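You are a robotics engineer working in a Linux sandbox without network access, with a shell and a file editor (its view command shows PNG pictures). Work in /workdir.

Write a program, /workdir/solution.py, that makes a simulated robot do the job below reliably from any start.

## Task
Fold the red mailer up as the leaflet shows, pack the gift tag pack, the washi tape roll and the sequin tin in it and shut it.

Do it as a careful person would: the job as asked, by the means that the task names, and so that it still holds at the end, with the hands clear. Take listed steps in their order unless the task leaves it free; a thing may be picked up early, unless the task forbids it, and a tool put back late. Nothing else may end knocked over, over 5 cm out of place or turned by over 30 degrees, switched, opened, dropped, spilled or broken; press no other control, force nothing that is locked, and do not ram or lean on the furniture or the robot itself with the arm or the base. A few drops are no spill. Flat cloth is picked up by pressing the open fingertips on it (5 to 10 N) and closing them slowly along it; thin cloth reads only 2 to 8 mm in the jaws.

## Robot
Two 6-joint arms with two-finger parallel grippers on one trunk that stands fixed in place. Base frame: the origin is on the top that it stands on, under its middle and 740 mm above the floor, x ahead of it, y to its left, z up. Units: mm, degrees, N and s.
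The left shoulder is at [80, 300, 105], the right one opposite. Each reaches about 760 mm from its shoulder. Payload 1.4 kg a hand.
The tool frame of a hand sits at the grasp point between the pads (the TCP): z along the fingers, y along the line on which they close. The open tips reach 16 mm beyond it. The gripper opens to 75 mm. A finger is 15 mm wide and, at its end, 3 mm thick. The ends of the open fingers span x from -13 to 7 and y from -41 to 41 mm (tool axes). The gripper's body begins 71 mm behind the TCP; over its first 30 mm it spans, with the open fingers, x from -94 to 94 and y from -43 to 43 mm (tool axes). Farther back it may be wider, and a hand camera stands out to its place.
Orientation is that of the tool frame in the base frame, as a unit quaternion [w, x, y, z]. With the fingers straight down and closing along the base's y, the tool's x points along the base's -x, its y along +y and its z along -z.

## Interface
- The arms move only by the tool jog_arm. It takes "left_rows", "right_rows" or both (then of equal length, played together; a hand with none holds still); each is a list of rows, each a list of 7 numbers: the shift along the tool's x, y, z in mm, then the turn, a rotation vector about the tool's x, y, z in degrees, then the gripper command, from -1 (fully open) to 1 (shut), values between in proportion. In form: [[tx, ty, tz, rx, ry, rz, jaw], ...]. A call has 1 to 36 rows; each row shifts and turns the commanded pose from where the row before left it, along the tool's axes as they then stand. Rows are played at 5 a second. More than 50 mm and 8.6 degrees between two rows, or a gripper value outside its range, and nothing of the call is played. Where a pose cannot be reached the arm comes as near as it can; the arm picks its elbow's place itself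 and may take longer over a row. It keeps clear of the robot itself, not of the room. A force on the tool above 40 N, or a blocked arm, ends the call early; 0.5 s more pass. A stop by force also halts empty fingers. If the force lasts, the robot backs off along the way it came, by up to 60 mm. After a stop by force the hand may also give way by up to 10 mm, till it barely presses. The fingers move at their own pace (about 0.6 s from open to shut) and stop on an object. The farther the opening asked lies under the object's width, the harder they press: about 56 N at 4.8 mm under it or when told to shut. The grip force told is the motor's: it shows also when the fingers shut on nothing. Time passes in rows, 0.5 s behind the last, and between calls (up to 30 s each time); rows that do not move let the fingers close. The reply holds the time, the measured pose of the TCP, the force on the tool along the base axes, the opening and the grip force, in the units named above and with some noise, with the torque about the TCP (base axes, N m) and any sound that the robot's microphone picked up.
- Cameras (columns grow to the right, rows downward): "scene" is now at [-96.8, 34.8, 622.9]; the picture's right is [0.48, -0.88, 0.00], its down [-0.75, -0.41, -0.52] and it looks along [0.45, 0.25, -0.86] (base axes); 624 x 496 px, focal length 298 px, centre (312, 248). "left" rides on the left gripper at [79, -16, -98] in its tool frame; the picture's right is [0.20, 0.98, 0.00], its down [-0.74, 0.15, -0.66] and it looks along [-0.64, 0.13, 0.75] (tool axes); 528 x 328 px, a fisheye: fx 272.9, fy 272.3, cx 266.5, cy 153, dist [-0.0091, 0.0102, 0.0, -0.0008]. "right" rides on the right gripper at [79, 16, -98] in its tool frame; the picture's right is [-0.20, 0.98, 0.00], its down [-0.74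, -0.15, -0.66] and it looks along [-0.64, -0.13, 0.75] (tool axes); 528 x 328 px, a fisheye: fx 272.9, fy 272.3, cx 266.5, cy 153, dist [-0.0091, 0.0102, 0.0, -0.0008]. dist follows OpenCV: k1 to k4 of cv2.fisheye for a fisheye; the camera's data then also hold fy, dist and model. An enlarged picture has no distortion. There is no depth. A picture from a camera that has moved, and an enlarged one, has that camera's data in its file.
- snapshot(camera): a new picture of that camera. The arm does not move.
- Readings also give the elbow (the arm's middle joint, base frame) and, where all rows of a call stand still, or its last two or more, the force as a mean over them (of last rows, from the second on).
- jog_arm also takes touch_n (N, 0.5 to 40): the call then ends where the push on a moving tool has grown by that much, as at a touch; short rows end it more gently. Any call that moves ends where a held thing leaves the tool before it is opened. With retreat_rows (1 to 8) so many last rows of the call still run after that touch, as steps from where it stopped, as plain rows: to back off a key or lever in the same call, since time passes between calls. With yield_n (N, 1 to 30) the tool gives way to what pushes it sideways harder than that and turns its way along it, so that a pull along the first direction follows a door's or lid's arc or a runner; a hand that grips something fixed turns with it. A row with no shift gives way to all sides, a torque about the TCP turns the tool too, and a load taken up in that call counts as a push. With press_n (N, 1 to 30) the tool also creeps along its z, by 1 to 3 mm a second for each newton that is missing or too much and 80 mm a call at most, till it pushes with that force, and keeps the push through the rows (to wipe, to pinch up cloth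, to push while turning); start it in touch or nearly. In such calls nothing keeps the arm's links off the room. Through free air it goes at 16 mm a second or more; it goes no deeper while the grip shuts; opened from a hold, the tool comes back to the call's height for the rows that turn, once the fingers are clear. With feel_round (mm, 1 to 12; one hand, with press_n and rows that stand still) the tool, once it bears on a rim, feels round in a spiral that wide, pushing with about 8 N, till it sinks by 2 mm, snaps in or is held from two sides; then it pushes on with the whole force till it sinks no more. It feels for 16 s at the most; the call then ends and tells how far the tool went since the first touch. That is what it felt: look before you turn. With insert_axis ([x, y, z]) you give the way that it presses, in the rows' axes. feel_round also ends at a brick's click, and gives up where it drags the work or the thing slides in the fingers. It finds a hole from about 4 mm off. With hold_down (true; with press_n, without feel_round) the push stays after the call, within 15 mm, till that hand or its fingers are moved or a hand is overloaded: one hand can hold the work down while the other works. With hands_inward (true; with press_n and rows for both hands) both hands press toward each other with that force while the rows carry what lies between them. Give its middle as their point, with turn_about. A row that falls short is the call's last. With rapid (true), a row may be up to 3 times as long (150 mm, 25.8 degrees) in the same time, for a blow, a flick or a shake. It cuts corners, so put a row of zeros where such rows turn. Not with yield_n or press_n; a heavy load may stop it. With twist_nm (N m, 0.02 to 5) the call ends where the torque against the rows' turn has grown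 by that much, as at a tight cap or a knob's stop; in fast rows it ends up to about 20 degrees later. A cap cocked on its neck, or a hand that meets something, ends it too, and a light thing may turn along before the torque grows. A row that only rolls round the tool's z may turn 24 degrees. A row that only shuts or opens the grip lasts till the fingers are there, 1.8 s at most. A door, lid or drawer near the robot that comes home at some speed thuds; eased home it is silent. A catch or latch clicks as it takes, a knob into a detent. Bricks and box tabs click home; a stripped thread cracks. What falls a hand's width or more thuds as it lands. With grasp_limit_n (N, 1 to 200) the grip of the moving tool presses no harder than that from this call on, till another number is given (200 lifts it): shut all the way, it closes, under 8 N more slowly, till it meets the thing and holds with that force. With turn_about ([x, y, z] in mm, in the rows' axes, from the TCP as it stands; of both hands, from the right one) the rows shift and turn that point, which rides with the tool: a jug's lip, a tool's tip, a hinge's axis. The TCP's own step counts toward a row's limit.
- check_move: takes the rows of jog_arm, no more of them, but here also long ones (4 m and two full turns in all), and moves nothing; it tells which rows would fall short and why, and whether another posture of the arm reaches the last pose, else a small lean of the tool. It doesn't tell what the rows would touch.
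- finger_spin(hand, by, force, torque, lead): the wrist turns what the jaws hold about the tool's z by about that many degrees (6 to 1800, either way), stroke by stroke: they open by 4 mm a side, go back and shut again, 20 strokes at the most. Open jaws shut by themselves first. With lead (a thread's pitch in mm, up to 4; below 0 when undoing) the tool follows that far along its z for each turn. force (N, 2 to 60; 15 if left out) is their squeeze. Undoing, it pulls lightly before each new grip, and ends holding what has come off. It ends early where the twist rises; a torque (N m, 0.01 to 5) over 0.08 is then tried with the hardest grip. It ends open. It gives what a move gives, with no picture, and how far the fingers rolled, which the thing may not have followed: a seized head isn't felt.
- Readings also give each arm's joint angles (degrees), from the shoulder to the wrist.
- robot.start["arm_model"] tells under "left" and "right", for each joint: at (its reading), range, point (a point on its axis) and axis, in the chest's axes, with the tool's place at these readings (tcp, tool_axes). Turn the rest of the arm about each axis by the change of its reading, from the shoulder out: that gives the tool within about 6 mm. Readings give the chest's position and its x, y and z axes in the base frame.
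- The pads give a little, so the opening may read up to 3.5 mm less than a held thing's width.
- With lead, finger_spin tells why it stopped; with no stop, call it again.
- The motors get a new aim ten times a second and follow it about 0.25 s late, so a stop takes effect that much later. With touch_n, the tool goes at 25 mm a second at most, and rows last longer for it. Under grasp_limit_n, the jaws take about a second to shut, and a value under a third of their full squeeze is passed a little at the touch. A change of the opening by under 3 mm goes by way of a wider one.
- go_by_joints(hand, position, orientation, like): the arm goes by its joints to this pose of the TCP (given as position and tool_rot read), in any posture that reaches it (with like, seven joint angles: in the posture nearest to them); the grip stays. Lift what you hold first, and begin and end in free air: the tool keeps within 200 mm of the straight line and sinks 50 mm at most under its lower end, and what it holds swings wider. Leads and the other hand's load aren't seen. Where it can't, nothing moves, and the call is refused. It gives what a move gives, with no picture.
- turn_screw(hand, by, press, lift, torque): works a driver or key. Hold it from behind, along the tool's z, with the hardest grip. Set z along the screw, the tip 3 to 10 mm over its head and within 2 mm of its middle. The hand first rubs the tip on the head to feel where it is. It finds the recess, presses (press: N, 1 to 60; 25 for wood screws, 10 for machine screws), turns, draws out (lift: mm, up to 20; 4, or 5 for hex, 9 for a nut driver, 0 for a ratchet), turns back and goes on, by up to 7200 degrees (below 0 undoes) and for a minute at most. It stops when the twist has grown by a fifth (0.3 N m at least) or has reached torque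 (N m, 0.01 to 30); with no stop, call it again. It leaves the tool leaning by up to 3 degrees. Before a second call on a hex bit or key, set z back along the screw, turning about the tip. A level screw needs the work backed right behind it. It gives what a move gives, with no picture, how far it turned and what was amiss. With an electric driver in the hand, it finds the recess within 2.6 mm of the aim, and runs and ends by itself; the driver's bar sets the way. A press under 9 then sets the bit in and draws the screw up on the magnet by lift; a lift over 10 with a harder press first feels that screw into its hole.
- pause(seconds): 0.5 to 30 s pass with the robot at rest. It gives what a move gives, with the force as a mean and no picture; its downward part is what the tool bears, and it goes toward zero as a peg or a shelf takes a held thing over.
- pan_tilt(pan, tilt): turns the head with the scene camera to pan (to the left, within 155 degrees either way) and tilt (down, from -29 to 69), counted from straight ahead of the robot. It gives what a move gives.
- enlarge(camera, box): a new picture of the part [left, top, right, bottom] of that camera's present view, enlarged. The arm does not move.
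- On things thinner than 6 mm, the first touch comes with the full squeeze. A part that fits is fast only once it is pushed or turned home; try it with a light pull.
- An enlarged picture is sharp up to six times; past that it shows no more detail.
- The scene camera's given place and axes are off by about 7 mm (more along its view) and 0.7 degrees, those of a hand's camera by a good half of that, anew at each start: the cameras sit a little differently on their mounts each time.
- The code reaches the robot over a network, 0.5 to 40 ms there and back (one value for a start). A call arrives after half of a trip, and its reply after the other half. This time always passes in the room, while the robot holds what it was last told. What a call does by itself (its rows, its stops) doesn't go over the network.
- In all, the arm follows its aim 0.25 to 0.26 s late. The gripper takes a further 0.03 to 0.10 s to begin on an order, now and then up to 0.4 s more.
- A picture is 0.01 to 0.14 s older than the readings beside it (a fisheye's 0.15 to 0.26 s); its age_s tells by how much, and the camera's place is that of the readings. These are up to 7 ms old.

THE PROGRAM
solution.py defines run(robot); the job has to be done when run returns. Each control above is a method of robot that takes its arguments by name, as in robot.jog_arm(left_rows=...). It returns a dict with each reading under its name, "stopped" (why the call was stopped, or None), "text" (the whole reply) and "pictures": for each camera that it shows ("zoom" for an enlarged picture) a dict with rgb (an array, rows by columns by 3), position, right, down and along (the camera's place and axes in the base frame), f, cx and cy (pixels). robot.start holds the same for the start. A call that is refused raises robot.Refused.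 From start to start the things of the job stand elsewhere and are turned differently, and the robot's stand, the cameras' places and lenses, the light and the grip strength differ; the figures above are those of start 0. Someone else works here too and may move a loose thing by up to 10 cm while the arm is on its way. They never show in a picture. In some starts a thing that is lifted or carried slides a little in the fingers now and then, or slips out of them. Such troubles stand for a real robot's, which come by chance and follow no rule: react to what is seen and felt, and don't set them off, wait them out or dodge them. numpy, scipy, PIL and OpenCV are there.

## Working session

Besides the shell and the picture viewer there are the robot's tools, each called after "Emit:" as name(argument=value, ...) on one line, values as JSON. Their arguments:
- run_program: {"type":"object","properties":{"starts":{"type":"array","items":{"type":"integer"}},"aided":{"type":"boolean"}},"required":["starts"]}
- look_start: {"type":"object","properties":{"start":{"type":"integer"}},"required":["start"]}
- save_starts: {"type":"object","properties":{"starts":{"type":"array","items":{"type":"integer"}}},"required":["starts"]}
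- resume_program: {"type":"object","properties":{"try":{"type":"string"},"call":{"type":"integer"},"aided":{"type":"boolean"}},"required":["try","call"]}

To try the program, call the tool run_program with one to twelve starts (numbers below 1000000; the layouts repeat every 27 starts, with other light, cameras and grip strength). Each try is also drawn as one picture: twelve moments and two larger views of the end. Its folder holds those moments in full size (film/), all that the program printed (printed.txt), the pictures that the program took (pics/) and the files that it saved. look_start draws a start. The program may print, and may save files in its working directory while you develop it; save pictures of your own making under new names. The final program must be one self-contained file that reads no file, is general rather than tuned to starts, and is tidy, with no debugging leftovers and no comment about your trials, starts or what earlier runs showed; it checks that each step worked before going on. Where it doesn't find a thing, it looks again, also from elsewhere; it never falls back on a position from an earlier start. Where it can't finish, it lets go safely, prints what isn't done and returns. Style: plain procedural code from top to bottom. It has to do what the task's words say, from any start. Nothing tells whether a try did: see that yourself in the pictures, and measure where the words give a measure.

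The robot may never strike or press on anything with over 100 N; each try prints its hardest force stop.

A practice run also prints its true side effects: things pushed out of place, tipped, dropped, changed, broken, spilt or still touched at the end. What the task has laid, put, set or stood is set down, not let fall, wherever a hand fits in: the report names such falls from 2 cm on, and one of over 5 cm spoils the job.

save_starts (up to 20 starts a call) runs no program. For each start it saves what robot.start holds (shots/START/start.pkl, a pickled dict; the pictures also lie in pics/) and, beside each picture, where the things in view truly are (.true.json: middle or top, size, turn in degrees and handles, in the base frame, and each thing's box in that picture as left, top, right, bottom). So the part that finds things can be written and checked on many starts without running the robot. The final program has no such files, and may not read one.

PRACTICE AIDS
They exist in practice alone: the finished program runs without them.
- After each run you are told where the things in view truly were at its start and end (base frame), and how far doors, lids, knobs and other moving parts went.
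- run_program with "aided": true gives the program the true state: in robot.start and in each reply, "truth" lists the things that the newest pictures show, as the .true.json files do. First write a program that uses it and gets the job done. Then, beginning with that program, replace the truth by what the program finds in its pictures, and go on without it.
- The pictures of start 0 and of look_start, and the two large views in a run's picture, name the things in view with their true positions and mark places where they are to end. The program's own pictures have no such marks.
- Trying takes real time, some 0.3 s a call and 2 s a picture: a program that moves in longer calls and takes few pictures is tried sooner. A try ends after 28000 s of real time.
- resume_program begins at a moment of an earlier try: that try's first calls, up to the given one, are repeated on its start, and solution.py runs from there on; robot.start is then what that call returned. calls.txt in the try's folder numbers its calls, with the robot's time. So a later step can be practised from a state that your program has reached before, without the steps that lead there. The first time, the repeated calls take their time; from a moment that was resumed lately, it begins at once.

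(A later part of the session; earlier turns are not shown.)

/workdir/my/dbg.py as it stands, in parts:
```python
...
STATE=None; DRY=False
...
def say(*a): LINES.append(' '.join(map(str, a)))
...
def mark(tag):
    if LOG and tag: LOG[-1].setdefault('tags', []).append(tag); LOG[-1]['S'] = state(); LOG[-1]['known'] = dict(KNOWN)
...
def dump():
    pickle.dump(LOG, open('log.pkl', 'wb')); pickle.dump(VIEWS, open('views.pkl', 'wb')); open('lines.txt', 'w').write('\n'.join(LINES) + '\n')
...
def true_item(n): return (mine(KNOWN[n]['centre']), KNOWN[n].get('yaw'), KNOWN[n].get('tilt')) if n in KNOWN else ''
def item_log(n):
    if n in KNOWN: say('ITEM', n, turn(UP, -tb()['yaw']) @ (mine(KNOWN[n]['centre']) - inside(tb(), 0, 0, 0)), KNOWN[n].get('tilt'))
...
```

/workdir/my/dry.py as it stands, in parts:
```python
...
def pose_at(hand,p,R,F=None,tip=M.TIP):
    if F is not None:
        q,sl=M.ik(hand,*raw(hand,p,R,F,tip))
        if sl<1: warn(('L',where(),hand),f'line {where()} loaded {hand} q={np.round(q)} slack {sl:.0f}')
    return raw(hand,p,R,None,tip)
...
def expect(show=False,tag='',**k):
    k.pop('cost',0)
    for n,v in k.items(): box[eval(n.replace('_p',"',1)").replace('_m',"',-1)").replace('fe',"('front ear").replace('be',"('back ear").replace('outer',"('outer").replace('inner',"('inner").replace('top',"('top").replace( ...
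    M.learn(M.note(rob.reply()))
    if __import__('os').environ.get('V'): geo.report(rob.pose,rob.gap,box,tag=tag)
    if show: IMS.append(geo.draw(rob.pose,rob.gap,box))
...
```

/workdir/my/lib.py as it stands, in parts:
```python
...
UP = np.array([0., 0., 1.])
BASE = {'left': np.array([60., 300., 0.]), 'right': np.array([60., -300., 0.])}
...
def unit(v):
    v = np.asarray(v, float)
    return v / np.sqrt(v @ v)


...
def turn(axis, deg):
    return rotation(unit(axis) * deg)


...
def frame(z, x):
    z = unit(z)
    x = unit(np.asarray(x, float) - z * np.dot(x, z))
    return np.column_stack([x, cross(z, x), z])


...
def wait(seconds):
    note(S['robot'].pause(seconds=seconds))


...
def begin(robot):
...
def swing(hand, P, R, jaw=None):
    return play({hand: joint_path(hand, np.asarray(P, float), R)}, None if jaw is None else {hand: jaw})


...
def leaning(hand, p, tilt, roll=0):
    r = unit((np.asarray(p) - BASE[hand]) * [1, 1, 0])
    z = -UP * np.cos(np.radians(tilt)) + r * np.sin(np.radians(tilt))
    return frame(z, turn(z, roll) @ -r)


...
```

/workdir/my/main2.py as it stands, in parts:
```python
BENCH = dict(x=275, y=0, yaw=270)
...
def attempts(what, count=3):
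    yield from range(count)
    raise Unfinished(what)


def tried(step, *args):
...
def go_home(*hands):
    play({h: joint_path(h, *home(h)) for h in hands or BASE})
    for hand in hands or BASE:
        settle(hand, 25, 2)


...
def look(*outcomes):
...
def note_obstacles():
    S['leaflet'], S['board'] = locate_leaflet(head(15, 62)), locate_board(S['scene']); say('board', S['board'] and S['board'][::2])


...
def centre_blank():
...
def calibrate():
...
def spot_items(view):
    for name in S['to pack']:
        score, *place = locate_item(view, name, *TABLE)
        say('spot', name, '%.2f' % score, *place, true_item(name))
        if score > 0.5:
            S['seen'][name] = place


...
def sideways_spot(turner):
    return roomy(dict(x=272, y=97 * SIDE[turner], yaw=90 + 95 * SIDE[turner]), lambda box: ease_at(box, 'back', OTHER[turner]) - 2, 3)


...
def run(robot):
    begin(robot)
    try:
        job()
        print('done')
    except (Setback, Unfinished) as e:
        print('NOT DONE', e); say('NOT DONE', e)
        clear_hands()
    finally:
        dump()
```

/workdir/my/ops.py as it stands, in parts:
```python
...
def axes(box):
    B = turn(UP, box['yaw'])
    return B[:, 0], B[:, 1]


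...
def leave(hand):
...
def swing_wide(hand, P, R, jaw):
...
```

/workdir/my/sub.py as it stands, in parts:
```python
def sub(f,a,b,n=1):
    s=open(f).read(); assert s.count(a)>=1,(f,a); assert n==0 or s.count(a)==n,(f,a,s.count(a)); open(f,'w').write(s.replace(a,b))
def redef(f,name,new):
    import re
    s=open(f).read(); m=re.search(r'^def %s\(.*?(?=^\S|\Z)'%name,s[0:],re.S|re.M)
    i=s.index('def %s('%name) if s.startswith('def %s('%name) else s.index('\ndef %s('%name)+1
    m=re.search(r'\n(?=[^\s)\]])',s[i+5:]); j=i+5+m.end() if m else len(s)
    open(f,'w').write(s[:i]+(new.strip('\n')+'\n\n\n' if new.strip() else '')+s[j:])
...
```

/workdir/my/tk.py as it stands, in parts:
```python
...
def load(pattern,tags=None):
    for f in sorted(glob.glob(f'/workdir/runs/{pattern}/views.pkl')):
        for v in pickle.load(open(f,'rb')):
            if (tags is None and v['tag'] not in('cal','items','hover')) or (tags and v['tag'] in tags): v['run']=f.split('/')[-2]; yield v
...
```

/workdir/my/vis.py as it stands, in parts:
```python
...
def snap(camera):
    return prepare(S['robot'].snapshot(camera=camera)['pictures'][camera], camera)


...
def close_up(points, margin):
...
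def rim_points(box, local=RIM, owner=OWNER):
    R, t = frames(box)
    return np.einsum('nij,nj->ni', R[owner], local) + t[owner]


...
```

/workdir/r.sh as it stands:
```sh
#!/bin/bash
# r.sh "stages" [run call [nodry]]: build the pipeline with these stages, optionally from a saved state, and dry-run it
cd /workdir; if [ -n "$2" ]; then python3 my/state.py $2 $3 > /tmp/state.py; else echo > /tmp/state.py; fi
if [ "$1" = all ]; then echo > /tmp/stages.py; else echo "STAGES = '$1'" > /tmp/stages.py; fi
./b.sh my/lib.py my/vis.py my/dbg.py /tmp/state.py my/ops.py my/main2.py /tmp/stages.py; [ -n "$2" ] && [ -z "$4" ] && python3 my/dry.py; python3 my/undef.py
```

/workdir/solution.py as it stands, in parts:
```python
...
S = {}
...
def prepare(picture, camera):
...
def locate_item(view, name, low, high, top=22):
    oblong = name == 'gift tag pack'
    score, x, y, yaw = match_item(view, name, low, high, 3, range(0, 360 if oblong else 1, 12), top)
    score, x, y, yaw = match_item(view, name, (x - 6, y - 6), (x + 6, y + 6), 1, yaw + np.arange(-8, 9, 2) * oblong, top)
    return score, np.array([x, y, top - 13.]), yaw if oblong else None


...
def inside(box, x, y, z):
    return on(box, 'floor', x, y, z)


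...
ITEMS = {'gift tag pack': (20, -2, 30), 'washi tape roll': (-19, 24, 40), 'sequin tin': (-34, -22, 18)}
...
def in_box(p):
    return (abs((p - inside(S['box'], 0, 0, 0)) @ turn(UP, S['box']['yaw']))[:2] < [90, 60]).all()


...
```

```bash
cd /workdir; cat my/sub.py my/ob.py my/sum.py my/sd.py; ls runs | tail -15; cat > /tmp/inbox.py <<'EOF'
import sys, pickle, glob, numpy as np
sys.path.insert(0,'/workdir')
import importlib.util
spec=importlib.util.spec_from_file_location('sol','/workdir/solution.py'); m=importlib.util.module_from_spec(spec); spec.loader.exec_module(m)
globals().update(vars(m))
for d in sorted(glob.glob('/workdir/runs/084_start*')):
    V=pickle.load(open(d+'/views.pkl','rb'))
    for v in V:
        if v['tag'] in ('fetch','pack'):
            S['error']=v['error']; S['last']=v['last']
            view=prepare(v['picture'],v['camera']); S['box']=v['est']; c=inside(v['est'],0,0,0)
            out=[]
            for n in ITEMS:
                s,p,_=locate_item(view,n,c[:2]-90,c[:2]+90,19)
                t=v['items'].get(n)
                out.append('%s %.2f in=%d true_in=%s'%(n[:5],s,in_box(p),t and int(in_box(t[0]))))
            print(d[-7:],v['tag'],' | '.join(out))
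EOF
python3 /tmp/inbox.py
```

```text
def sub(f,a,b,n=1):
    s=open(f).read(); assert s.count(a)>=1,(f,a); assert n==0 or s.count(a)==n,(f,a,s.count(a)); open(f,'w').write(s.replace(a,b))
def redef(f,name,new):
    import re
    s=open(f).read(); m=re.search(r'^def %s\(.*?(?=^\S|\Z)'%name,s[0:],re.S|re.M)
    i=s.index('def %s('%name) if s.startswith('def %s('%name) else s.index('\ndef %s('%name)+1
    m=re.search(r'\n(?=[^\s)\]])',s[i+5:]); j=i+5+m.end() if m else len(s)
    open(f,'w').write(s[:i]+(new.strip('\n')+'\n\n\n' if new.strip() else '')+s[j:])
V,O,M,L,D='/workdir/my/vis.py','/workdir/my/ops.py','/workdir/my/main2.py','/workdir/my/lib.py','/workdir/my/dbg.py'
import sys,json; sys.path.insert(0,'/workdir')
from solution import *
def things(s):
    t=json.load(open(f'/workdir/shots/{s}/pics/000_scene.true.json')); t=t if isinstance(t,list) else t['things']
    return {x['name']:x for x in t}
def setobs(s):
    T=things(s); l,b=T['mailer leaflet'],T['small kit board']; B=turn(UP,l['yaw'])
    S['leaflet']=(np.array([*l['centre'][:2],0])-96.5*B[:,1],B); S['board']=(np.array([*b['centre'][:2],0]),turn(UP,b['yaw']),[60,140])
    m=T['red mailer']; S['box']=dict(x=m['centre'][0],y=m['centre'][1],yaw=m['yaw']%360)
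import sys,glob,re
for f in sorted(glob.glob(f'/workdir/runs/{sys.argv[1]}*/lines.txt')):
    L=open(f).read().split('\n'); d=f.split('/')[-2]
    n=sum(l[0].isdigit() for l in open(f.replace('lines','calls')))
    print('##',d,n,'calls')
    for i,l in enumerate(L):
        if re.match(sys.argv[2] if len(sys.argv)>2 else 'SETBACK|NOT DONE|UNREACH|STOP None|again|LOOK.*WIDE',l): print('  ',i,l[:170])
import sys,pickle,glob
for d in sys.argv[1:]:
    L=pickle.load(open(f'/workdir/runs/{d}/log.pkl','rb')); print('##',d)
    for i,e in enumerate(L):
        t=e.get('tags',[])
        if any(x in('open','comb','squeeze','drag','eased','done','catch') for x in t):
            k=e['known']; g=lambda n:k.get('red mailer '+n,{}).get('now',0)
            h='right' if e['S'].get(('held','left')) is not None else 'left'
            print(i,t[0],h,' '.join('%.0f'%g(h+' '+n) for n in('outer wall','wall top','inner wall','front ear','back ear')),'F%.0f B%.0f'%(g('front wall'),g('back wall')),'w%.1f'%e['r'][h+'_width'],'g%.0f'%e['r'][h+'_finger_force'],e['r'].get('heard') or '')
083_start57
083_start7
083_start8
084_start12
084_start32
084_start34
084_start35
084_start50
084_start53
084_start58
084_start59
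084_start60
084_start63
084_start7
084_start8
start32 fetch gift  0.30 in=0 true_in=0 | washi 0.03 in=0 true_in=0 | sequi -0.36 in=0 true_in=0
start32 pack gift  0.85 in=1 true_in=1 | washi 0.08 in=1 true_in=0 | sequi -0.34 in=1 true_in=0
start32 fetch gift  0.85 in=1 true_in=1 | washi 0.08 in=1 true_in=0 | sequi -0.34 in=1 true_in=0
start32 pack gift  0.84 in=1 true_in=1 | washi 0.61 in=1 true_in=1 | sequi -0.34 in=1 true_in=0
start32 fetch gift  0.84 in=1 true_in=1 | washi 0.61 in=1 true_in=1 | sequi -0.34 in=1 true_in=0
start32 pack gift  0.84 in=1 true_in=1 | washi 0.61 in=1 true_in=1 | sequi 0.69 in=1 true_in=1
start35 fetch gift  0.27 in=0 true_in=0 | washi 0.07 in=0 true_in=0 | sequi -0.40 in=0 true_in=0
start35 pack gift  0.28 in=0 true_in=0 | washi 0.19 in=0 true_in=0 | sequi -0.37 in=0 true_in=0
start35 fetch gift  0.28 in=0 true_in=0 | washi 0.18 in=0 true_in=0 | sequi -0.38 in=0 true_in=0
start35 pack gift  0.28 in=0 true_in=0 | washi 0.56 in=1 true_in=1 | sequi -0.28 in=0 true_in=0
start35 fetch gift  0.28 in=0 true_in=0 | washi 0.57 in=1 true_in=1 | sequi -0.28 in=0 true_in=0
start50 fetch gift  0.29 in=0 true_in=0 | washi 0.06 in=0 true_in=0 | sequi -0.39 in=0 true_in=0
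start50 pack gift  0.85 in=1 true_in=1 | washi 0.10 in=1 true_in=0 | sequi -0.33 in=1 true_in=0
start50 fetch gift  0.85 in=1 true_in=1 | washi 0.10 in=1 true_in=0 | sequi -0.33 in=1 true_in=0
start50 pack gift  0.84 in=1 true_in=1 | washi 0.61 in=1 true_in=1 | sequi -0.33 in=1 true_in=0
start50 fetch gift  0.85 in=1 true_in=1 | washi 0.62 in=1 true_in=1 | sequi -0.33 in=1 true_in=0
start50 pack gift  0.84 in=1 true_in=1 | washi 0.61 in=1 true_in=1 | sequi 0.73 in=1 true_in=1
start53 fetch gift  0.26 in=0 true_in=0 | washi 0.07 in=0 true_in=0 | sequi -0.37 in=0 true_in=0
start53 pack gift  0.84 in=1 true_in=1 | washi 0.11 in=1 true_in=0 | sequi -0.30 in=1 true_in=0
start53 fetch gift  0.84 in=1 true_in=1 | washi 0.11 in=1 true_in=0 | sequi -0.30 in=1 true_in=0
start53 pack gift  0.84 in=1 true_in=1 | washi 0.60 in=1 true_in=1 | sequi -0.30 in=1 true_in=0
start53 fetch gift  0.84 in=1 true_in=1 | washi 0.61 in=1 true_in=1 | sequi -0.30 in=1 true_in=0
start53 pack gift  0.83 in=1 true_in=1 | washi 0.60 in=1 true_in=1 | sequi 0.74 in=1 true_in=1
start58 fetch gift  0.30 in=0 true_in=0 | washi 0.03 in=0 true_in=0 | sequi -0.36 in=0 true_in=0
start58 pack gift  0.84 in=1 true_in=1 | washi 0.10 in=1 true_in=0 | sequi -0.29 in=1 true_in=0
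start58 fetch gift  0.84 in=1 true_in=1 | washi 0.10 in=1 true_in=0 | sequi -0.29 in=1 true_in=0
start58 pack gift  0.84 in=1 true_in=1 | washi 0.58 in=1 true_in=1 | sequi -0.29 in=1 true_in=0
start58 fetch gift  0.84 in=1 true_in=1 | washi 0.57 in=1 true_in=1 | sequi -0.29 in=1 true_in=0
start58 pack gift  0.84 in=1 true_in=1 | washi 0.57 in=1 true_in=1 | sequi 0.75 in=1 true_in=1
start59 fetch gift  0.28 in=0 true_in=0 | washi 0.01 in=0 true_in=0 | sequi -0.46 in=0 true_in=0
start59 pack gift  0.81 in=1 true_in=1 | washi 0.10 in=1 true_in=0 | sequi -0.37 in=1 true_in=0
start59 fetch gift  0.81 in=1 true_in=1 | washi 0.10 in=1 true_in=0 | sequi -0.37 in=1 true_in=0
start59 pack gift  0.82 in=1 true_in=1 | washi 0.57 in=1 true_in=1 | sequi -0.37 in=1 true_in=0
start59 fetch gift  0.82 in=1 true_in=1 | washi 0.57 in=1 true_in=1 | sequi -0.37 in=1 true_in=0
start59 pack gift  0.81 in=1 true_in=1 | washi 0.56 in=1 true_in=1 | sequi 0.77 in=1 true_in=1
start63 fetch gift  0.28 in=0 true_in=0 | washi 0.08 in=0 true_in=0 | sequi -0.38 in=0 true_in=0
start63 pack gift  0.86 in=1 true_in=1 | washi 0.09 in=1 true_in=0 | sequi -0.31 in=1 true_in=0
start63 fetch gift  0.86 in=1 true_in=1 | washi 0.09 in=1 true_in=0 | sequi -0.31 in=1 true_in=0
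start63 pack gift  0.86 in=1 true_in=1 | washi 0.60 in=1 true_in=1 | sequi -0.31 in=1 true_in=0
start63 fetch gift  0.86 in=1 true_in=1 | washi 0.60 in=1 true_in=1 | sequi -0.31 in=1 true_in=0
start63 pack gift  0.85 in=1 true_in=1 | washi 0.60 in=1 true_in=1 | sequi 0.68 in=1 true_in=1
_start8 fetch gift  0.28 in=0 true_in=0 | washi 0.08 in=0 true_in=0 | sequi -0.35 in=0 true_in=0
_start8 pack gift  0.88 in=1 true_in=1 | washi 0.15 in=1 true_in=0 | sequi -0.25 in=1 true_in=0
_start8 fetch gift  0.87 in=1 true_in=1 | washi 0.15 in=1 true_in=0 | sequi -0.25 in=1 true_in=0
_start8 pack gift  0.87 in=1 true_in=1 | washi 0.55 in=1 true_in=1 | sequi -0.26 in=1 true_in=0
_start8 fetch gift  0.87 in=1 true_in=1 | washi 0.55 in=1 true_in=1 | sequi -0.25 in=1 true_in=0
_start8 pack gift  0.86 in=1 true_in=1 | washi 0.56 in=1 true_in=1 | sequi 0.75 in=1 true_in=1
```

```bash
cd /workdir; cat > /tmp/ed.py <<'EOF'
exec(open('/workdir/my/sub.py').read())
redef(M,'search','''
def search(name):
    if name not in S['seen']:
        go_home()
        spot_items(snap('scene'))
    for x, y in [*S['spots'], (220, 470), (220, -470), (70, 580), (70, -580)]:
        hand = 'left' if y > 0 else 'right'
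        out = np.array([x, y, 0]) - BASE[hand]
        p = BASE[hand] + unit(out) * np.clip(np.linalg.norm(out), 230, 340) + 150 * UP
        if name not in S['seen']:
            for roll in (90, -90):
                swing(hand, *pose_at(hand, p, leaning(hand, p, 5, roll)), jaw=-1)
                wait(0.5)
                spot_items(snap(hand))
            go_home(hand)
    return S['seen'].pop(name, None)
''')
redef(M,'in_box','''
def in_box(p):
    return (abs((p - inside(S['box'], 0, 0, 0)) @ turn(UP, S['box']['yaw']))[:2] < [90, 60]).all()


def seen_in_box(name, view):
    centre = inside(S['box'], 0, 0, 0)[:2]
    score, p, _ = locate_item(view, name, centre - 90, centre + 90, 19); say('INBOX', name, '%.2f' % score, p, true_item(name))
    return score > 0.42 and in_box(p) or DRY


def packed(name):
    if seen_in_box(name, close_up(rim_points(S['box']), 25)):
        return True
    swing_wide('left', *pose_at('left', inside(S['box'], -35, -30, 115), frame(-UP, -axes(S['box'])[0])), -1)
    wait(0.5)
    view = snap('left'); expect(0, 'peek')
    leave('left')
    return seen_in_box(name, view)
''')
redef(M,'pack','''
def pack(name):
    released = False
    for _ in attempts(f'pack the {name}', 5):
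        place = search(name)
        if in_box(place[0]) if place else released:
            return
        if place:
            released = tried(fetch, S.setdefault('packer', 'left' if place[0][1] > 0 else 'right'), name, *place)
        look(); item_log(name)
        if packed(name):
            return
''')
EOF
python3 /tmp/ed.py; cat my/dry.py; cat runs/084_start12/lines.txt | head -40
```

```text
import sys,pickle,json;sys.path.insert(0,'/workdir/my');sys.path.insert(0,'/workdir')
import geo,numpy as np
import solution as M
from scipy.spatial.transform import Rotation as Rot
if M.STATE: M.KNOWN.update(M.STATE[1])
T=None
if len(sys.argv)>1:
    N=int(sys.argv[1]); T=json.load(open(f'/workdir/shots/{N}/pics/000_scene.true.json')); T={x['name']:x for x in (T if isinstance(T,list) else T['things'])}
    for c in ('left','right'):
        t=json.load(open(f'/workdir/shots/{N}/pics/000_{c}.true.json')); T.update({x['name']:x for x in (t if isinstance(t,list) else t['things'])})
    m=T['red mailer']; box=dict(x=m['centre'][0],y=m['centre'][1],yaw=(m['yaw']+30)%360-30); M.KNOWN.update({k:v for k,v in T.items() if 'mailer' not in k})
    l,b=T.get('mailer leaflet'),T.get('small kit board')
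    M.locate_leaflet=lambda v:(np.array([*l['centre'][:2],0])-96.5*M.turn(M.UP,l['yaw'])[:,1],M.turn(M.UP,l['yaw'])) if l and l['centre'][0]>200 else None
    M.locate_board=lambda v:b and (np.array([*b['centre'][:2],0]),M.turn(M.UP,b['yaw']),[60,140])
    M.find_blank=lambda:M.look(); M.solve_errors=lambda *a:(M.tb(),M.S['error']); M.set_gauge=M.close_up=M.prepare=lambda *a:None
    if len(sys.argv)>2: M.ALL=sys.argv[2]
else: box=M.tb()
raw=M.pose_at; seen=set()
def warn(k,msg):
    if k not in seen: seen.add(k); print('!!',msg)
def where():
    f=sys._getframe(); out=[]
    while f:
        n=f.f_code.co_name
        if f.f_code.co_filename.endswith('solution.py') and n not in('run','job','play','move','call','<listcomp>','<lambda>','<genexpr>'): out.append(f'{n}:{f.f_lineno}')
        f=f.f_back
    return '<'.join(out[:3])
def pose_at(hand,p,R,F=None,tip=M.TIP):
    if F is not None:
        q,sl=M.ik(hand,*raw(hand,p,R,F,tip))
        if sl<1: warn(('L',where(),hand),f'line {where()} loaded {hand} q={np.round(q)} slack {sl:.0f}')
    return raw(hand,p,R,None,tip)
M.pose_at=pose_at
class Mock:
    Refused=RuntimeError
    def __init__(s):
        s.pose={h:(np.array([397.,sg*295,115]),np.diag([-1.,1,-1])) for h,sg in(('left',1),('right',-1))}; s.gap={h:75 for h in s.pose}; s.rows=0; s.calls=0
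        if T: r=pickle.load(open(f'/workdir/shots/{N}/start.pkl','rb')); s.pose={h:(np.array(r[h+'_position']),Rot.from_quat(np.roll(r[h+'_tool_rot'],-1)).as_matrix()) for h in s.pose}
        if M.STATE: s.pose=dict(M.STATE[0]['cmd']); s.gap={h:37.5*(1-j) for h,j in M.STATE[0]['jaw'].items()}
        for k in [k for k in (M.STATE[0] if M.STATE else []) if k[0]=='held' and M.STATE[0][k]]: s.pose[k[1]]=M.STATE[0]['cmd'][k[1]]=raw(k[1],*M.STATE[0][k])
        s.start=s.reply()
    def reply(s):
        r={'stopped':None,'text':'','pictures':{k:dict(rgb=np.zeros((496,624,3),'u1'),position=np.array([-97,0,620.]),right=np.array([0,-1.,0]),down=np.array([-.86,0,-.5]),along=np.array([.5,0,-.86]),f=298,cx=312,cy=248) for k in('scene','zoom','left','right')}}
        for h,(P,R) in s.pose.items():
            x,y,z,w=Rot.from_matrix(R).as_quat()
            r.update({h+'_position':P,h+'_tool_rot':[w,x,y,z],h+'_ft_force':[0,0,0.],h+'_wrist_torque':[0,0,0.],h+'_width':s.gap[h],h+'_finger_force':0})
        r['truth']=[dict(name='red mailer',centre=[box['x'],box['y'],2],yaw=box['yaw'],tilt=0)]+[dict(name='red mailer '+n,now=box.get(k,0)) for n,k in M.NAMES.items()]
        return r
    def jog_arm(s,**k):
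        rows={h:k[h+'_rows'] for h in s.pose if h+'_rows' in k}; s.calls+=1
        for i in range(len(list(rows.values())[0])):
            s.rows+=1
            for h in rows:
                r=rows[h][i]; P,R=s.pose[h]; s.pose[h]=P+R@r[:3],R@Rot.from_rotvec(r[3:6],degrees=True).as_matrix(); s.gap[h]=37.5*(1-r[6])
                if np.linalg.norm(r[:3])>50 or np.linalg.norm(r[3:6])>8.6: warn(('row',where()),f'line {where()} row too long')
                P,R=s.pose[h]
                for n,V in geo.hand_solids(h,s.gap[h]).items():
                    z=(P+V@R.T)[:,2].min()
                    if z<(5 if not n.startswith('fing') else -8): warn((n,where(),h),f'line {where()} {h} {n} z={z:.0f}')
            f=sys._getframe(); names=[]
            while f: names.append(f.f_code.co_name); f=f.f_back
            if {'swing','go_home','withdraw'}&set(names):
                pl=geo.fold(box)
                for h in rows:
                    P,R=s.pose[h]; pts=P+np.vstack([geo.fill(V,4) for V in geo.hand_solids(h,s.gap[h]).values()])@R.T
                    d,n=min((geo.poly_dist(pts,n,pl).min(),str(n)) for n in geo.PANELS)
                    if d<12: warn(('sw',s.calls,h,n),f'{names[2:6]} {h} sweeps {n} {d:.0f} row {i}')
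            for h in rows:
                c=M.clearance(h,*s.pose[h])
                P,R=s.pose[h]; pts=P+np.vstack([geo.fill(V,3) for V in geo.hand_solids(h,s.gap[h]).values()])@R.T; g=M.obstacle_gap(pts)
                if g<8 and not {'pick'}&set(names): warn(('g',where(),h),f'line {where()} {h} obstacle {g:.0f} at {P.round()}')
                if c<18: warn(('c',where(),h),f'line {where()} {h} clearance {c:.0f}')
            n,d=geo.selfclear(s.pose)
            if d<8: warn((n,where()),f'line {where()} self {n} {d}')
        return s.reply()
    def __getattr__(s,n): return lambda **k:s.reply()
rob=Mock()
def expect(show=False,tag='',**k):
    k.pop('cost',0)
    for n,v in k.items(): box[eval(n.replace('_p',"',1)").replace('_m',"',-1)").replace('fe',"('front ear").replace('be',"('back ear").replace('outer',"('outer").replace('inner',"('inner").replace('top',"('top").replace('wing',"('wing")) if n[-2:] in('_p','_m') else n]=v
    M.learn(M.note(rob.reply()))
    if __import__('os').environ.get('V'): geo.report(rob.pose,rob.gap,box,tag=tag)
    if show: IMS.append(geo.draw(rob.pose,rob.gap,box))
IMS=[]; M.DRY=True
M.snap=lambda c:None; M.look=lambda *a,**k:M.S.update(box=M.tb()) or M.S['box']; M.keep=lambda *a,**k:None; M.say=lambda *a:a[0] in('UNREACH','SETBACK','ROOMY','carry','flip ease') and print(*a); M.mine=lambda p:np.array(p,float); M.true_pose=M.motor_pose=lambda h,P,R:(P,R)
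if M.STATE: M.STATE[0].pop('gauge',0)
M.on_board=lambda *a:True; M.best_fit=lambda *a:M.tb(); M.looked=lambda *a:None; M.locate_item=lambda v,n,*a:(1,np.r_[M.KNOWN[n]['centre'][:2],9.],M.KNOWN[n]['yaw'] if 'pack' in n else None); M.expect=expect; M.st=lambda *a,**k:None; M.dump=lambda:None
M.run(rob); print('calls',rob.calls,'rows',rob.rows)
if IMS: geo.show(IMS)
spot gift tag pack 0.84 [ 432. -188.    9.] 34 (array([ 418., -184.,   14.]), 35.0, 0)
spot washi tape roll 0.77 [ 479. -267.    9.] None (array([ 465., -260.,   14.]), 32.0, 0)
spot sequin tin 0.66 [ 527. -347.    9.] None (array([ 513., -337.,   14.]), 32.0, 0)
leaflet 1.0 [425.3  65.2   0. ] -50
board (array([ 470.7, -265.2,    0. ]), array([ 59. , 140.6]))
blank (146,-167,330)  1.00 -10.00 true (140,-163,-30) 
ROOMY (156,10,330)  [  40. -106.    0.] 30
calibrated [6, 7] 83
{'scene': array([10.1,  4.1,  4.5, -0.8,  1.9,  4.3]), 'left': array([-0. ,  0.2,  0.2,  0.7,  2.2, -0.4, -3.3, -0.9, -0.3, -0.2, -1. , -0.1,  2. , -1. , -4.4,  0.3,  0.3, -0.3]), 'right': array([ 1.2, -0.2, -0. ,  0.9, -1.1, -0.4,  3.5,  4.2, -0.9,  0.1, -0.7,  0.1,  0.7, -4.7, -2.3,  0.1,  0.4,  0.2])}
leaflet 1.0 [441.4 -82.1   0. ] -48
board (array([ 404.8, -269.6,    0. ]), array([56.3, 89.4]))
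ROOMY (114,-189,325)  [  86. -166.    0.] 38
ROOMY (58,-178,373)  [132.  48.   0.] 18
ROOMY (144,-238,277)  [ 108. -166.    0.] 39
shove l 94,279,3 F 7,2,7 w0 (107,-195,323) 
shove l 84,277,4 F 5,-2,6 w0 (97,-194,330) 
shove l 87,281,4 F 5,-2,4 w0 (79,-195,-21) 
shove l 83,288,4 F 6,-2,5 w0 (64,-201,-12) 
shove l 76,297,4 F 4,-2,5 w0 (56,-214,-4) 
shove l 45,307,5 F 5,-3,3 w0 (49,-223,-0) 
LOOK make_room (21,-243,-6)  mis1098 WIDE | err y-20 x-28 yaw-5
ROOMY (21,-243,-6)  [ 132. -172.    0.] 31
ROOMY (-33,-261,42)  [132.  14.   0.] 60
ROOMY (70,-271,-54)  [ 120. -148.    0.] 34
touch r 102,-32,4 F 0,-1,16 w0 (49,-223,-0) 
STOP None ["row 3 (row 3: the arm would meet the robot's body; short by 11.0 mm and 0.0 degrees)"]
STOP None ["row 1 (row 1: the arm would meet the robot's body; short by 36.0 mm and 5.0 degrees)"]
SETBACK slide out of reach
LOOK make_room (21,-244,-6)  mis1147 WIDE | err y-19 x-28 yaw-5
ROOMY (21,-244,-6)  [ 132. -172.    0.] 31
ROOMY (-33,-262,42)  [132.  14.   0.] 60
ROOMY (71,-272,-54)  [ 120. -148.    0.] 34
touch r 102,-34,4 F 0,0,14 w0 (50,-224,-0) 
STOP None ["row 1 (row 1: the arm would meet the robot's body; short by 8.0 mm and 2.0 degrees)"]
STOP None ["row 1 (row 1: the arm would meet the robot's body; short by 15.0 mm and 4.0 degrees)"]
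STOP None ["row 1 (row 1: the arm would meet the robot's body; short by 27.0 mm and 4.0 degrees)"]
STOP None ["row 1 (row 1: the arm would meet the robot's body; short by 38.0 mm and 5.0 degrees)"]
SETBACK slide out of reach
LOOK make_room (21,-244,-6)  mis1187 WIDE | err y-19 x-28 yaw-5
ROOMY (21,-244,-6)  [ 132. -172.    0.] 31
```

Emit:
look_start(start=12)

```text
clock: 0.0
left_position: [306.3, 295.6, 178.6]
left_tool_rot: [0.246, 0.001, 0.969, -0.005]
left_ft_force: [0.7, 0.0, -0.5]
left_wrist_torque: [-0.03, 0.01, 0.0]
left_width: 75.0
left_finger_force: 0.1
left_joint angles: [0.7, -21.1, 0.0, 111.2, 61.3, 89.8, 0.7]
left_elbow: [-15.0, 301.0, 351.1]
right_position: [397.1, -295.0, 118.9]
right_tool_rot: [-0.017, 0.002, 1.0, 0.004]
right_ft_force: [-0.6, -0.1, -0.7]
right_wrist_torque: [-0.01, 0.01, 0.02]
right_width: 75.0
right_finger_force: 0.0
right_joint angles: [0.5, 26.4, 0.0, 73.7, 81.8, 89.6, 0.7]
right_elbow: [197.0, -298.9, 342.1]
chest position: [-0.1, -0.0, 105.1]
chest axes: [[1.0, 0.0, 0.0], [0.0, 1.0, 0.0], [0.0, 0.0, 1.0]]
head pan, tilt: [-41.8, 55.5]
pictures: runs/085_start12/pics/000_scene.png, runs/085_start12/pics/000_right.png, runs/085_start12/pics/000_left.png
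```

View /workdir/runs/085_start12/pics/000_scene.png

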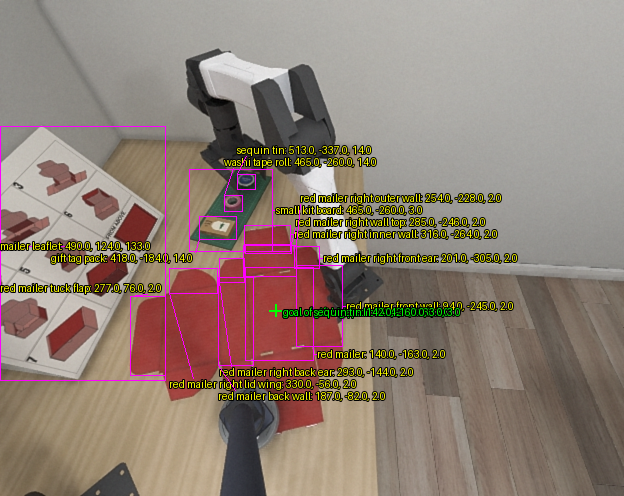

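```bash
cd /workdir; python3 -c "
import json
for s in (12,7,8):
  t=json.load(open(f'shots/{s}/pics/000_scene.true.json')); t=t if isinstance(t,list) else t['things']
  for x in t:
    if 'red mailer ' not in x['name']: print(s,{k:v for k,v in x.items() if k!='box'})
"
```

```text
12 {'name': 'red mailer', 'centre': [140.0, -163.0, 2.0], 'size': [196.0, 123.0, 3.0], 'yaw': -30.0, 'tilt': 0, 'foot_top_z': [0.0, 3.0]}
12 {'name': 'gift tag pack', 'centre': [418.0, -184.0, 14.0], 'size': [80.0, 50.0, 16.0], 'yaw': 35.0, 'tilt': 0, 'foot_top_z': [6.0, 22.0]}
12 {'name': 'washi tape roll', 'centre': [465.0, -260.0, 14.0], 'size': [46.0, 45.0, 16.0], 'yaw': 32.0, 'tilt': 0, 'foot_top_z': [6.0, 22.0]}
12 {'name': 'sequin tin', 'centre': [513.0, -337.0, 14.0], 'size': [50.0, 50.0, 16.0], 'yaw': 32.0, 'tilt': 0, 'foot_top_z': [6.0, 22.0]}
12 {'name': 'small kit board', 'centre': [465.0, -260.0, 3.0], 'size': [120.0, 280.0, 6.0], 'yaw': 32.0, 'tilt': 0, 'foot_top_z': [0.0, 6.0]}
12 {'name': 'mailer leaflet', 'centre': [490.0, 124.0, 133.0], 'size': [420.0, 193.0, 265.0], 'yaw': -48.0, 'tilt': 0, 'foot_top_z': [0.0, 265.0]}
7 {'name': 'red mailer', 'centre': [127.0, 131.0, 2.0], 'size': [196.0, 123.0, 3.0], 'yaw': -86.0, 'tilt': 0, 'foot_top_z': [0.0, 3.0]}
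7 {'name': 'gift tag pack', 'centre': [245.0, -294.0, 14.0], 'size': [80.0, 50.0, 16.0], 'yaw': 92.0, 'tilt': 0, 'foot_top_z': [6.0, 22.0]}
7 {'name': 'washi tape roll', 'centre': [335.0, -295.0, 14.0], 'size': [46.0, 45.0, 16.0], 'yaw': 89.0, 'tilt': 0, 'foot_top_z': [6.0, 22.0]}
7 {'name': 'sequin tin', 'centre': [425.0, -296.0, 14.0], 'size': [50.0, 50.0, 16.0], 'yaw': 89.0, 'tilt': 0, 'foot_top_z': [6.0, 22.0]}
7 {'name': 'small kit board', 'centre': [335.0, -295.0, 3.0], 'size': [120.0, 280.0, 6.0], 'yaw': 89.0, 'tilt': 0, 'foot_top_z': [0.0, 6.0]}
7 {'name': 'mailer leaflet', 'centre': [573.0, 134.0, 133.0], 'size': [420.0, 193.0, 265.0], 'yaw': -99.0, 'tilt': 0, 'foot_top_z': [0.0, 265.0]}
8 {'name': 'red mailer', 'centre': [148.0, 90.0, 2.0], 'size': [196.0, 123.0, 3.0], 'yaw': -77.0, 'tilt': 0, 'foot_top_z': [0.0, 3.0]}
8 {'name': 'gift tag pack', 'centre': [390.0, -248.0, 14.0], 'size': [80.0, 50.0, 16.0], 'yaw': -66.0, 'tilt': 0, 'foot_top_z': [6.0, 22.0]}
8 {'name': 'washi tape roll', 'centre': [306.0, -280.0, 14.0], 'size': [46.0, 45.0, 16.0], 'yaw': -69.0, 'tilt': 0, 'foot_top_z': [6.0, 22.0]}
8 {'name': 'sequin tin', 'centre': [222.0, -312.0, 14.0], 'size': [50.0, 50.0, 16.0], 'yaw': -69.0, 'tilt': 0, 'foot_top_z': [6.0, 22.0]}
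8 {'name': 'small kit board', 'centre': [306.0, -280.0, 3.0], 'size': [120.0, 280.0, 6.0], 'yaw': -69.0, 'tilt': 0, 'foot_top_z': [0.0, 6.0]}
8 {'name': 'mailer leaflet', 'centre': [568.0, 105.0, 133.0], 'size': [420.0, 193.0, 265.0], 'yaw': -105.0, 'tilt': 0, 'foot_top_z': [0.0, 265.0]}
```

```bash
cd /workdir; cat > /tmp/ed.py <<'EOF'
exec(open('/workdir/my/sub.py').read())
redef(M,'survey','''
def room_to_work():
    S['seen'], S['to pack'], S['box'] = {}, list(ITEMS), BENCH
    spot_items(prepare(S['robot'].start['pictures']['scene'], 'scene'))
    S['spots'] = [p[:2] for p, _ in S['seen'].values()]
    note_obstacles()
    return any(sideways_spot(hand)['cost'] < 25 for hand in BASE)


def survey():
    go_home()
    centre_blank()
    calibrate()
    mark('calibrated')
''')
sub(M,"""    begin(robot)
    try:""","""    begin(robot)
    if not STATE and not room_to_work():
        print('NOT DONE no room'); say('NOT DONE no room'); dump()
        return
    try:""")
EOF
python3 /tmp/ed.py; ./r.sh all; for s in 12 7 34 60; do echo == $s; timeout 250 python3 my/dry.py $s 2>&1 | tail -22 | cut -c1-190; done
```

```text
== 12
ROOMY (272,97,185)  [-112.  -100.     1.5] 43
ROOMY (272,-97,-5)  [ -12.  -160.    13.5] 41
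NOT DONE no room
calls 0 rows 0
== 7
!! line flip:984<tried:1647<raise_back:1854 left fing+1 z=-10
!! line flip:1002<tried:1647<raise_back:1854 left fing-1 z=-14
!! line flip:1004<tried:1647<raise_back:1854 left fing-1 z=-8
ROOMY (285,-55,-48)  [ 0. 28.  0.] 1
carry right 116.0 (285,-27,-48) 
ROOMY (284,-22,304)  [ 0. 12.  0.] 0
ROOMY (284,-19,299)  [ 6. 12.  0.] 1
ROOMY (283,-16,295)  [ 6. 12.  0.] 2
ROOMY (282,-14,291)  [ 6. 12.  0.] 3
ROOMY (282,-11,287)  [ 6. 12.  0.] 2
ROOMY (282,-8,283)  [ 6. 12.  0.] 1
ROOMY (281,-5,278)  [ 0. 12.  0.] 0
carry right 116.0 (280,0,270) 
!! line swing:281<reach:900<fold_ear:1090 left clearance 15
ROOMY (275,0,270)  [-8.  28.  -1.5] 1
!! line swing:281<reach:900<fold_ear:1090 right clearance 18
!! line roll_side:1149<build_side:1906<tried:1647 self l.body-r.body 7
!! ['play', 'swing', 'reach', 'hold_wall'] right sweeps ('wing', 1) 10 row 13
!! ['play', 'swing', 'reach', 'hold_wall'] right sweeps ('top', 1) 12 row 20
!! line swing_wide:1343<place:1393<fetch:1983 right clearance 17
done
calls 380 rows 2443
== 34
!! line flip:984<tried:1647<raise_back:1854 left fing+1 z=-10
!! line flip:1002<tried:1647<raise_back:1854 left fing-1 z=-14
!! line flip:1004<tried:1647<raise_back:1854 left fing-1 z=-8
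ROOMY (285,-55,-48)  [ 0. 28.  0.] 1
carry right 116.0 (285,-27,-48) 
ROOMY (284,-22,304)  [ 0. 12.  0.] 0
ROOMY (284,-19,299)  [ 6. 12.  0.] 1
ROOMY (283,-16,295)  [ 6. 12.  0.] 2
ROOMY (282,-14,291)  [ 6. 12.  0.] 3
ROOMY (282,-11,287)  [ 6. 12.  0.] 2
ROOMY (282,-8,283)  [ 6. 12.  0.] 1
ROOMY (281,-5,278)  [ 0. 12.  0.] 0
carry right 116.0 (280,0,270) 
!! line swing:281<reach:900<fold_ear:1090 left clearance 15
ROOMY (275,0,270)  [-8.  28.  -1.5] 1
!! line swing:281<reach:900<fold_ear:1090 right clearance 18
!! line roll_side:1149<build_side:1906<tried:1647 self l.body-r.body 7
!! ['play', 'swing', 'reach', 'hold_wall'] right sweeps ('wing', 1) 10 row 13
!! ['play', 'swing', 'reach', 'hold_wall'] right sweeps ('top', 1) 12 row 20
!! line swing_wide:1343<place:1393<fetch:1983 right clearance 17
done
calls 380 rows 2443
== 60
Traceback (most recent call last):
  File "/workdir/my/dry.py", line 8, in <module>
    N=int(sys.argv[1]); T=json.load(open(f'/workdir/shots/{N}/pics/000_scene.true.json')); T={x['name']:x for x in (T if isinstance(T,list) else T['things'])}
                                    ~~~~^^^^^^^^^^^^^^^^^^^^^^^^^^^^^^^^^^^^^^^^^^^^^^^^
FileNotFoundError: [Errno 2] No such file or directory: '/workdir/shots/60/pics/000_scene.true.json'
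```

Emit:
run_program(starts=[7,34,35,62,60,58,64,65,67,68,69,70], aided=true)

```text
start 7: the program ran to its end; ended at 931 s after 448 calls; force stops 0; side effects: none; picture: runs/086_start7/film.png
truly, at the start (base frame, mm): red mailer middle [127.0, 131.0, 2.0], turned -86.0 degrees; gift tag pack middle [245.0, -294.0, 14.0], turned 92.0 degrees; red mailer inside top [131.0, 131.0, 3.0], turned -86.0 degrees; washi tape roll middle [335.0, -295.0, 14.0], turned 89.0 degrees; sequin tin middle [425.0, -296.0, 14.0], turned 89.0 degrees; small kit board middle [335.0, -295.0, 3.0], turned 89.0 degrees; red mailer left lid wing middle [306.0, 255.0, 2.0], turned to 0.0 degrees (shut 90.0, open 0.0); red mailer tuck flap middle [401.0, 150.0, 2.0], turned to -0.0 degrees (shut 90.0, open 0.0); red mailer lid middle [313.0, 144.0, 2.0], turned to -0.0 degrees (shut 90.0, open 0.0); red mailer left back ear middle [211.0, 260.0, 2.0], turned to 0.0 degrees (shut 90.0, open 0.0); mailer leaflet middle [573.0, 134.0, 133.0], turned -99.0 degrees; red mailer back wall middle [221.0, 138.0, 2.0], turned to -0.0 degrees (shut 90.0, open 0.0); red mailer right lid wing middle [321.0, 33.0, 2.0], turned to 0.0 degrees (shut 90.0, open 0.0); red mailer left outer wall middle [118.0, 262.0, 2.0], turned to 0.0 degrees (shut 90.0, open 0.0); red mailer left wall top middle [115.0, 298.0, 2.0], turned to 0.0 degrees (shut 90.0, open 0.0); red mailer left inner wall middle [113.0, 333.0, 2.0], turned to 0.0 degrees (shut 90.0, open 0.0)
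truly, at the end (base frame, mm): red mailer middle [274.0, 7.0, 2.0], turned -94.0 degrees; gift tag pack middle [221.0, -184.0, 14.0], turned 79.0 degrees; red mailer inside top [278.0, 7.0, 3.0], turned -94.0 degrees; washi tape roll middle [334.0, -247.0, 14.0], turned 88.0 degrees; sequin tin middle [421.0, -270.0, 14.0], turned 84.0 degrees; small kit board middle [331.0, -258.0, 3.0], turned 83.0 degrees; red mailer right inner wall middle [262.0, -156.0, 59.0], turned to -1.0 degrees (shut 90.0, open 0.0); red mailer left inner wall middle [290.0, 209.0, 2.0], turned to -0.0 degrees (shut 90.0, open 0.0); red mailer right wall top middle [262.0, -153.0, 24.0], turned to 68.8 degrees (shut 90.0, open 0.0); red mailer left wall top middle [287.0, 174.0, 2.0], turned to 0.0 degrees (shut 90.0, open 0.0); red mailer right lid wing middle [354.0, -110.0, 124.0], turned to 1.1 degrees (shut 90.0, open 0.0); red mailer left outer wall middle [284.0, 138.0, 2.0], turned to 0.5 degrees (shut 90.0, open 0.0); red mailer right outer wall middle [265.0, -122.0, 11.0], turned to 16.8 degrees (shut 90.0, open 0.0); red mailer left lid wing middle [371.0, 111.0, 124.0], turned to 0.4 degrees (shut 90.0, open 0.0); red mailer left front ear middle [223.0, 104.0, 43.0], turned to 95.5 degrees (shut 90.0, open 0.0); red mailer right back ear middle [308.0, -99.0, 37.0], turned to 72.6 degrees (shut 90.0, open 0.0)
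truly, parts that move: red mailer left lid wing turns from 90 (shut) to 0 (open) degrees: 0 at the start, 0 to 0.7 on the way, 0.4 at the end; red mailer tuck flap turns from 90 (shut) to 0 (open) degrees: -0 at the start, -17.1 to 43.5 on the way, 2 at the end; red mailer lid turns from 90 (shut) to 0 (open) degrees: -0 at the start, -16.8 to 11 on the way, -4 at the end; red mailer left back ear turns from 90 (shut) to 0 (open) degrees: 0 at the start, -30.4 to 150 on the way, 86.6 at the end; red mailer back wall turns from 90 (shut) to 0 (open) degrees: -0 at the start, -0.1 to 147.7 on the way, 79.5 at the end; red mailer right lid wing turns from 90 (shut) to 0 (open) degrees: 0 at the start, -1.1 to 1.4 on the way, 1.1 at the end; red mailer left outer wall turns from 90 (shut) to 0 (open) degrees: 0 at the start, 0 to 8 on the way, 0.5 at the end; red mailer left wall top turns from 90 (shut) to 0 (open) degrees: 0 at the start, 0 to 0 on the way, 0 at the end
NOT DONE lock a side wall

start 34: the program ran to its end; ended at 897 s after 434 calls; force stops 0; side effects: none; picture: runs/086_start34/film.png
truly, at the start (base frame, mm): red mailer middle [127.0, 131.0, 2.0], turned -86.0 degrees; gift tag pack middle [245.0, -294.0, 14.0], turned 92.0 degrees; red mailer inside top [131.0, 131.0, 3.0], turned -86.0 degrees; washi tape roll middle [335.0, -295.0, 14.0], turned 89.0 degrees; sequin tin middle [425.0, -296.0, 14.0], turned 89.0 degrees; small kit board middle [335.0, -295.0, 3.0], turned 89.0 degrees; red mailer left lid wing middle [306.0, 255.0, 2.0], turned to 0.0 degrees (shut 90.0, open 0.0); red mailer tuck flap middle [401.0, 150.0, 2.0], turned to -0.0 degrees (shut 90.0, open 0.0); red mailer lid middle [313.0, 144.0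, 2.0], turned to -0.0 degrees (shut 90.0, open 0.0); red mailer left back ear middle [211.0, 260.0, 2.0], turned to 0.0 degrees (shut 90.0, open 0.0); mailer leaflet middle [573.0, 134.0, 133.0], turned -99.0 degrees; red mailer back wall middle [221.0, 138.0, 2.0], turned to -0.0 degrees (shut 90.0, open 0.0); red mailer right lid wing middle [321.0, 33.0, 2.0], turned to 0.0 degrees (shut 90.0, open 0.0); red mailer left outer wall middle [118.0, 262.0, 2.0], turned to 0.0 degrees (shut 90.0, open 0.0); red mailer left wall top middle [115.0, 298.0, 2.0], turned to 0.0 degrees (shut 90.0, open 0.0); red mailer left inner wall middle [113.0, 333.0, 2.0], turned to 0.0 degrees (shut 90.0, open 0.0)
truly, at the end (base frame, mm): red mailer middle [274.0, 18.0, 2.0], turned -92.0 degrees; gift tag pack middle [225.0, -200.0, 13.0], turned 86.0 degrees; red mailer inside top [278.0, 18.0, 3.0], turned -92.0 degrees; washi tape roll middle [339.0, -237.0, 14.0], turned 88.0 degrees; sequin tin middle [418.0, -288.0, 14.0], turned 86.0 degrees; small kit board middle [328.0, -279.0, 3.0], turned 85.0 degrees; red mailer left inner wall middle [280.0, 220.0, 2.0], turned to -0.0 degrees (shut 90.0, open 0.0); red mailer right inner wall middle [269.0, -139.0, 54.0], turned to 1.2 degrees (shut 90.0, open 0.0); red mailer left wall top middle [279.0, 184.0, 2.0], turned to -0.0 degrees (shut 90.0, open 0.0); red mailer right wall top middle [269.0, -144.0, 19.0], turned to 83.6 degrees (shut 90.0, open 0.0); red mailer left lid wing middle [359.0, 126.0, 125.0], turned to 0.1 degrees (shut 90.0, open 0.0); red mailer left outer wall middle [278.0, 149.0, 2.0], turned to 0.2 degrees (shut 90.0, open 0.0); red mailer left front ear middle [218.0, 113.0, 43.0], turned to 93.3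 degrees (shut 90.0, open 0.0); red mailer left back ear middle [315.0, 113.0, 36.0], turned to 86.3 degrees (shut 90.0, open 0.0); red mailer right lid wing middle [353.0, -96.0, 125.0], turned to 0.7 degrees (shut 90.0, open 0.0); red mailer right outer wall middle [270.0, -113.0, 9.0], turned to 12.4 degrees (shut 90.0, open 0.0)
truly, parts that move: red mailer left lid wing turns from 90 (shut) to 0 (open) degrees: 0 at the start, 0 to 0.2 on the way, 0.1 at the end; red mailer tuck flap turns from 90 (shut) to 0 (open) degrees: -0 at the start, -16.8 to 42.8 on the way, 2 at the end; red mailer lid turns from 90 (shut) to 0 (open) degrees: -0 at the start, -18.4 to 10.1 on the way, -5.4 at the end; red mailer left back ear turns from 90 (shut) to 0 (open) degrees: 0 at the start, -34.4 to 149.2 on the way, 86.3 at the end; red mailer back wall turns from 90 (shut) to 0 (open) degrees: -0 at the start, -0.4 to 148.5 on the way, 83.3 at the end; red mailer right lid wing turns from 90 (shut) to 0 (open) degrees: 0 at the start, -1.9 to 0.9 on the way, 0.7 at the end; red mailer left outer wall turns from 90 (shut) to 0 (open) degrees: 0 at the start, -0.1 to 8.1 on the way, 0.2 at the end; red mailer left wall top turns from 90 (shut) to 0 (open) degrees: 0 at the start, 0 to 0 on the way, -0 at the end
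NOT DONE lock a side wall

start 35: the program ran to its end; ended at 1080 s after 581 calls; force stops 0; side effects: none; picture: runs/086_start35/film.png
truly, at the start (base frame, mm): red mailer middle [148.0, 90.0, 2.0], turned -77.0 degrees; gift tag pack middle [390.0, -248.0, 14.0], turned -66.0 degrees; red mailer inside top [152.0, 91.0, 3.0], turned -77.0 degrees; washi tape roll middle [306.0, -280.0, 14.0], turned -69.0 degrees; sequin tin middle [222.0, -312.0, 14.0], turned -69.0 degrees; small kit board middle [306.0, -280.0, 3.0], turned -69.0 degrees; red mailer left lid wing middle [306.0, 240.0, 2.0], turned to 0.0 degrees (shut 90.0, open 0.0); red mailer tuck flap middle [417.0, 152.0, 2.0], turned to -0.0 degrees (shut 90.0, open 0.0); red mailer lid middle [330.0, 132.0, 2.0], turned to -0.0 degrees (shut 90.0, open 0.0); red mailer left back ear middle [211.0, 230.0, 2.0], turned to 0.0 degrees (shut 90.0, open 0.0); mailer leaflet middle [568.0, 105.0, 133.0], turned -105.0 degrees; red mailer back wall middle [240.0, 111.0, 2.0], turned to -0.0 degrees (shut 90.0, open 0.0); red mailer right lid wing middle [356.0, 24.0, 2.0], turned to 0.0 degrees (shut 90.0, open 0.0); red mailer right inner wall middle [194.0, -107.0, 2.0], turned to 0.0 degrees (shut 90.0, open 0.0); red mailer left outer wall middle [119.0, 218.0, 2.0], turned to 0.0 degrees (shut 90.0, open 0.0); red mailer left wall top middle [111.0, 253.0, 2.0], turned to 0.0 degrees (shut 90.0, open 0.0)
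truly, at the end (base frame, mm): red mailer middle [262.0, -10.0, 2.0], turned -114.0 degrees; red mailer inside top [266.0, -12.0, 3.0], turned -114.0 degrees; small kit board middle [313.0, -283.0, 3.0], turned -68.0 degrees; red mailer right wall top middle [223.0, -97.0, 67.0], turned to 88.4 degrees (shut 90.0, open 0.0); red mailer left front ear middle [268.0, 92.0, 35.0], turned to 89.5 degrees (shut 90.0, open 0.0); red mailer left wall top middle [302.0, 76.0, 67.0], turned to 88.8 degrees (shut 90.0, open 0.0); red mailer right outer wall middle [222.0, -100.0, 34.0], turned to 89.6 degrees (shut 90.0, open 0.0); red mailer left outer wall middle [303.0, 79.0, 34.0], turned to 89.6 degrees (shut 90.0, open 0.0); red mailer right inner wall middle [224.0, -93.0, 35.0], turned to 91.0 degrees (shut 90.0, open 0.0); red mailer right lid wing middle [227.0, -90.0, 40.0], turned to 89.9 degrees (shut 90.0, open 0.0); red mailer left inner wall middle [300.0, 73.0, 35.0], turned to 90.5 degrees (shut 90.0, open 0.0); red mailer left lid wing middle [298.0, 67.0, 40.0], turned to 93.5 degrees (shut 90.0, open 0.0); red mailer right front ear middle [189.0, -82.0, 35.0], turned to 89.5 degrees (shut 90.0, open 0.0); red mailer back wall middle [318.0, -35.0, 34.0], turned to 91.2 degrees (shut 90.0, open 0.0); red mailer lid middle [262.0, -10.0, 64.0], turned to 91.0 degrees (shut 90.0, open 0.0); red mailer front wall middle [203.0, 16.0, 34.0], turned to 84.3 degrees (shut 90.0, open 0.0)
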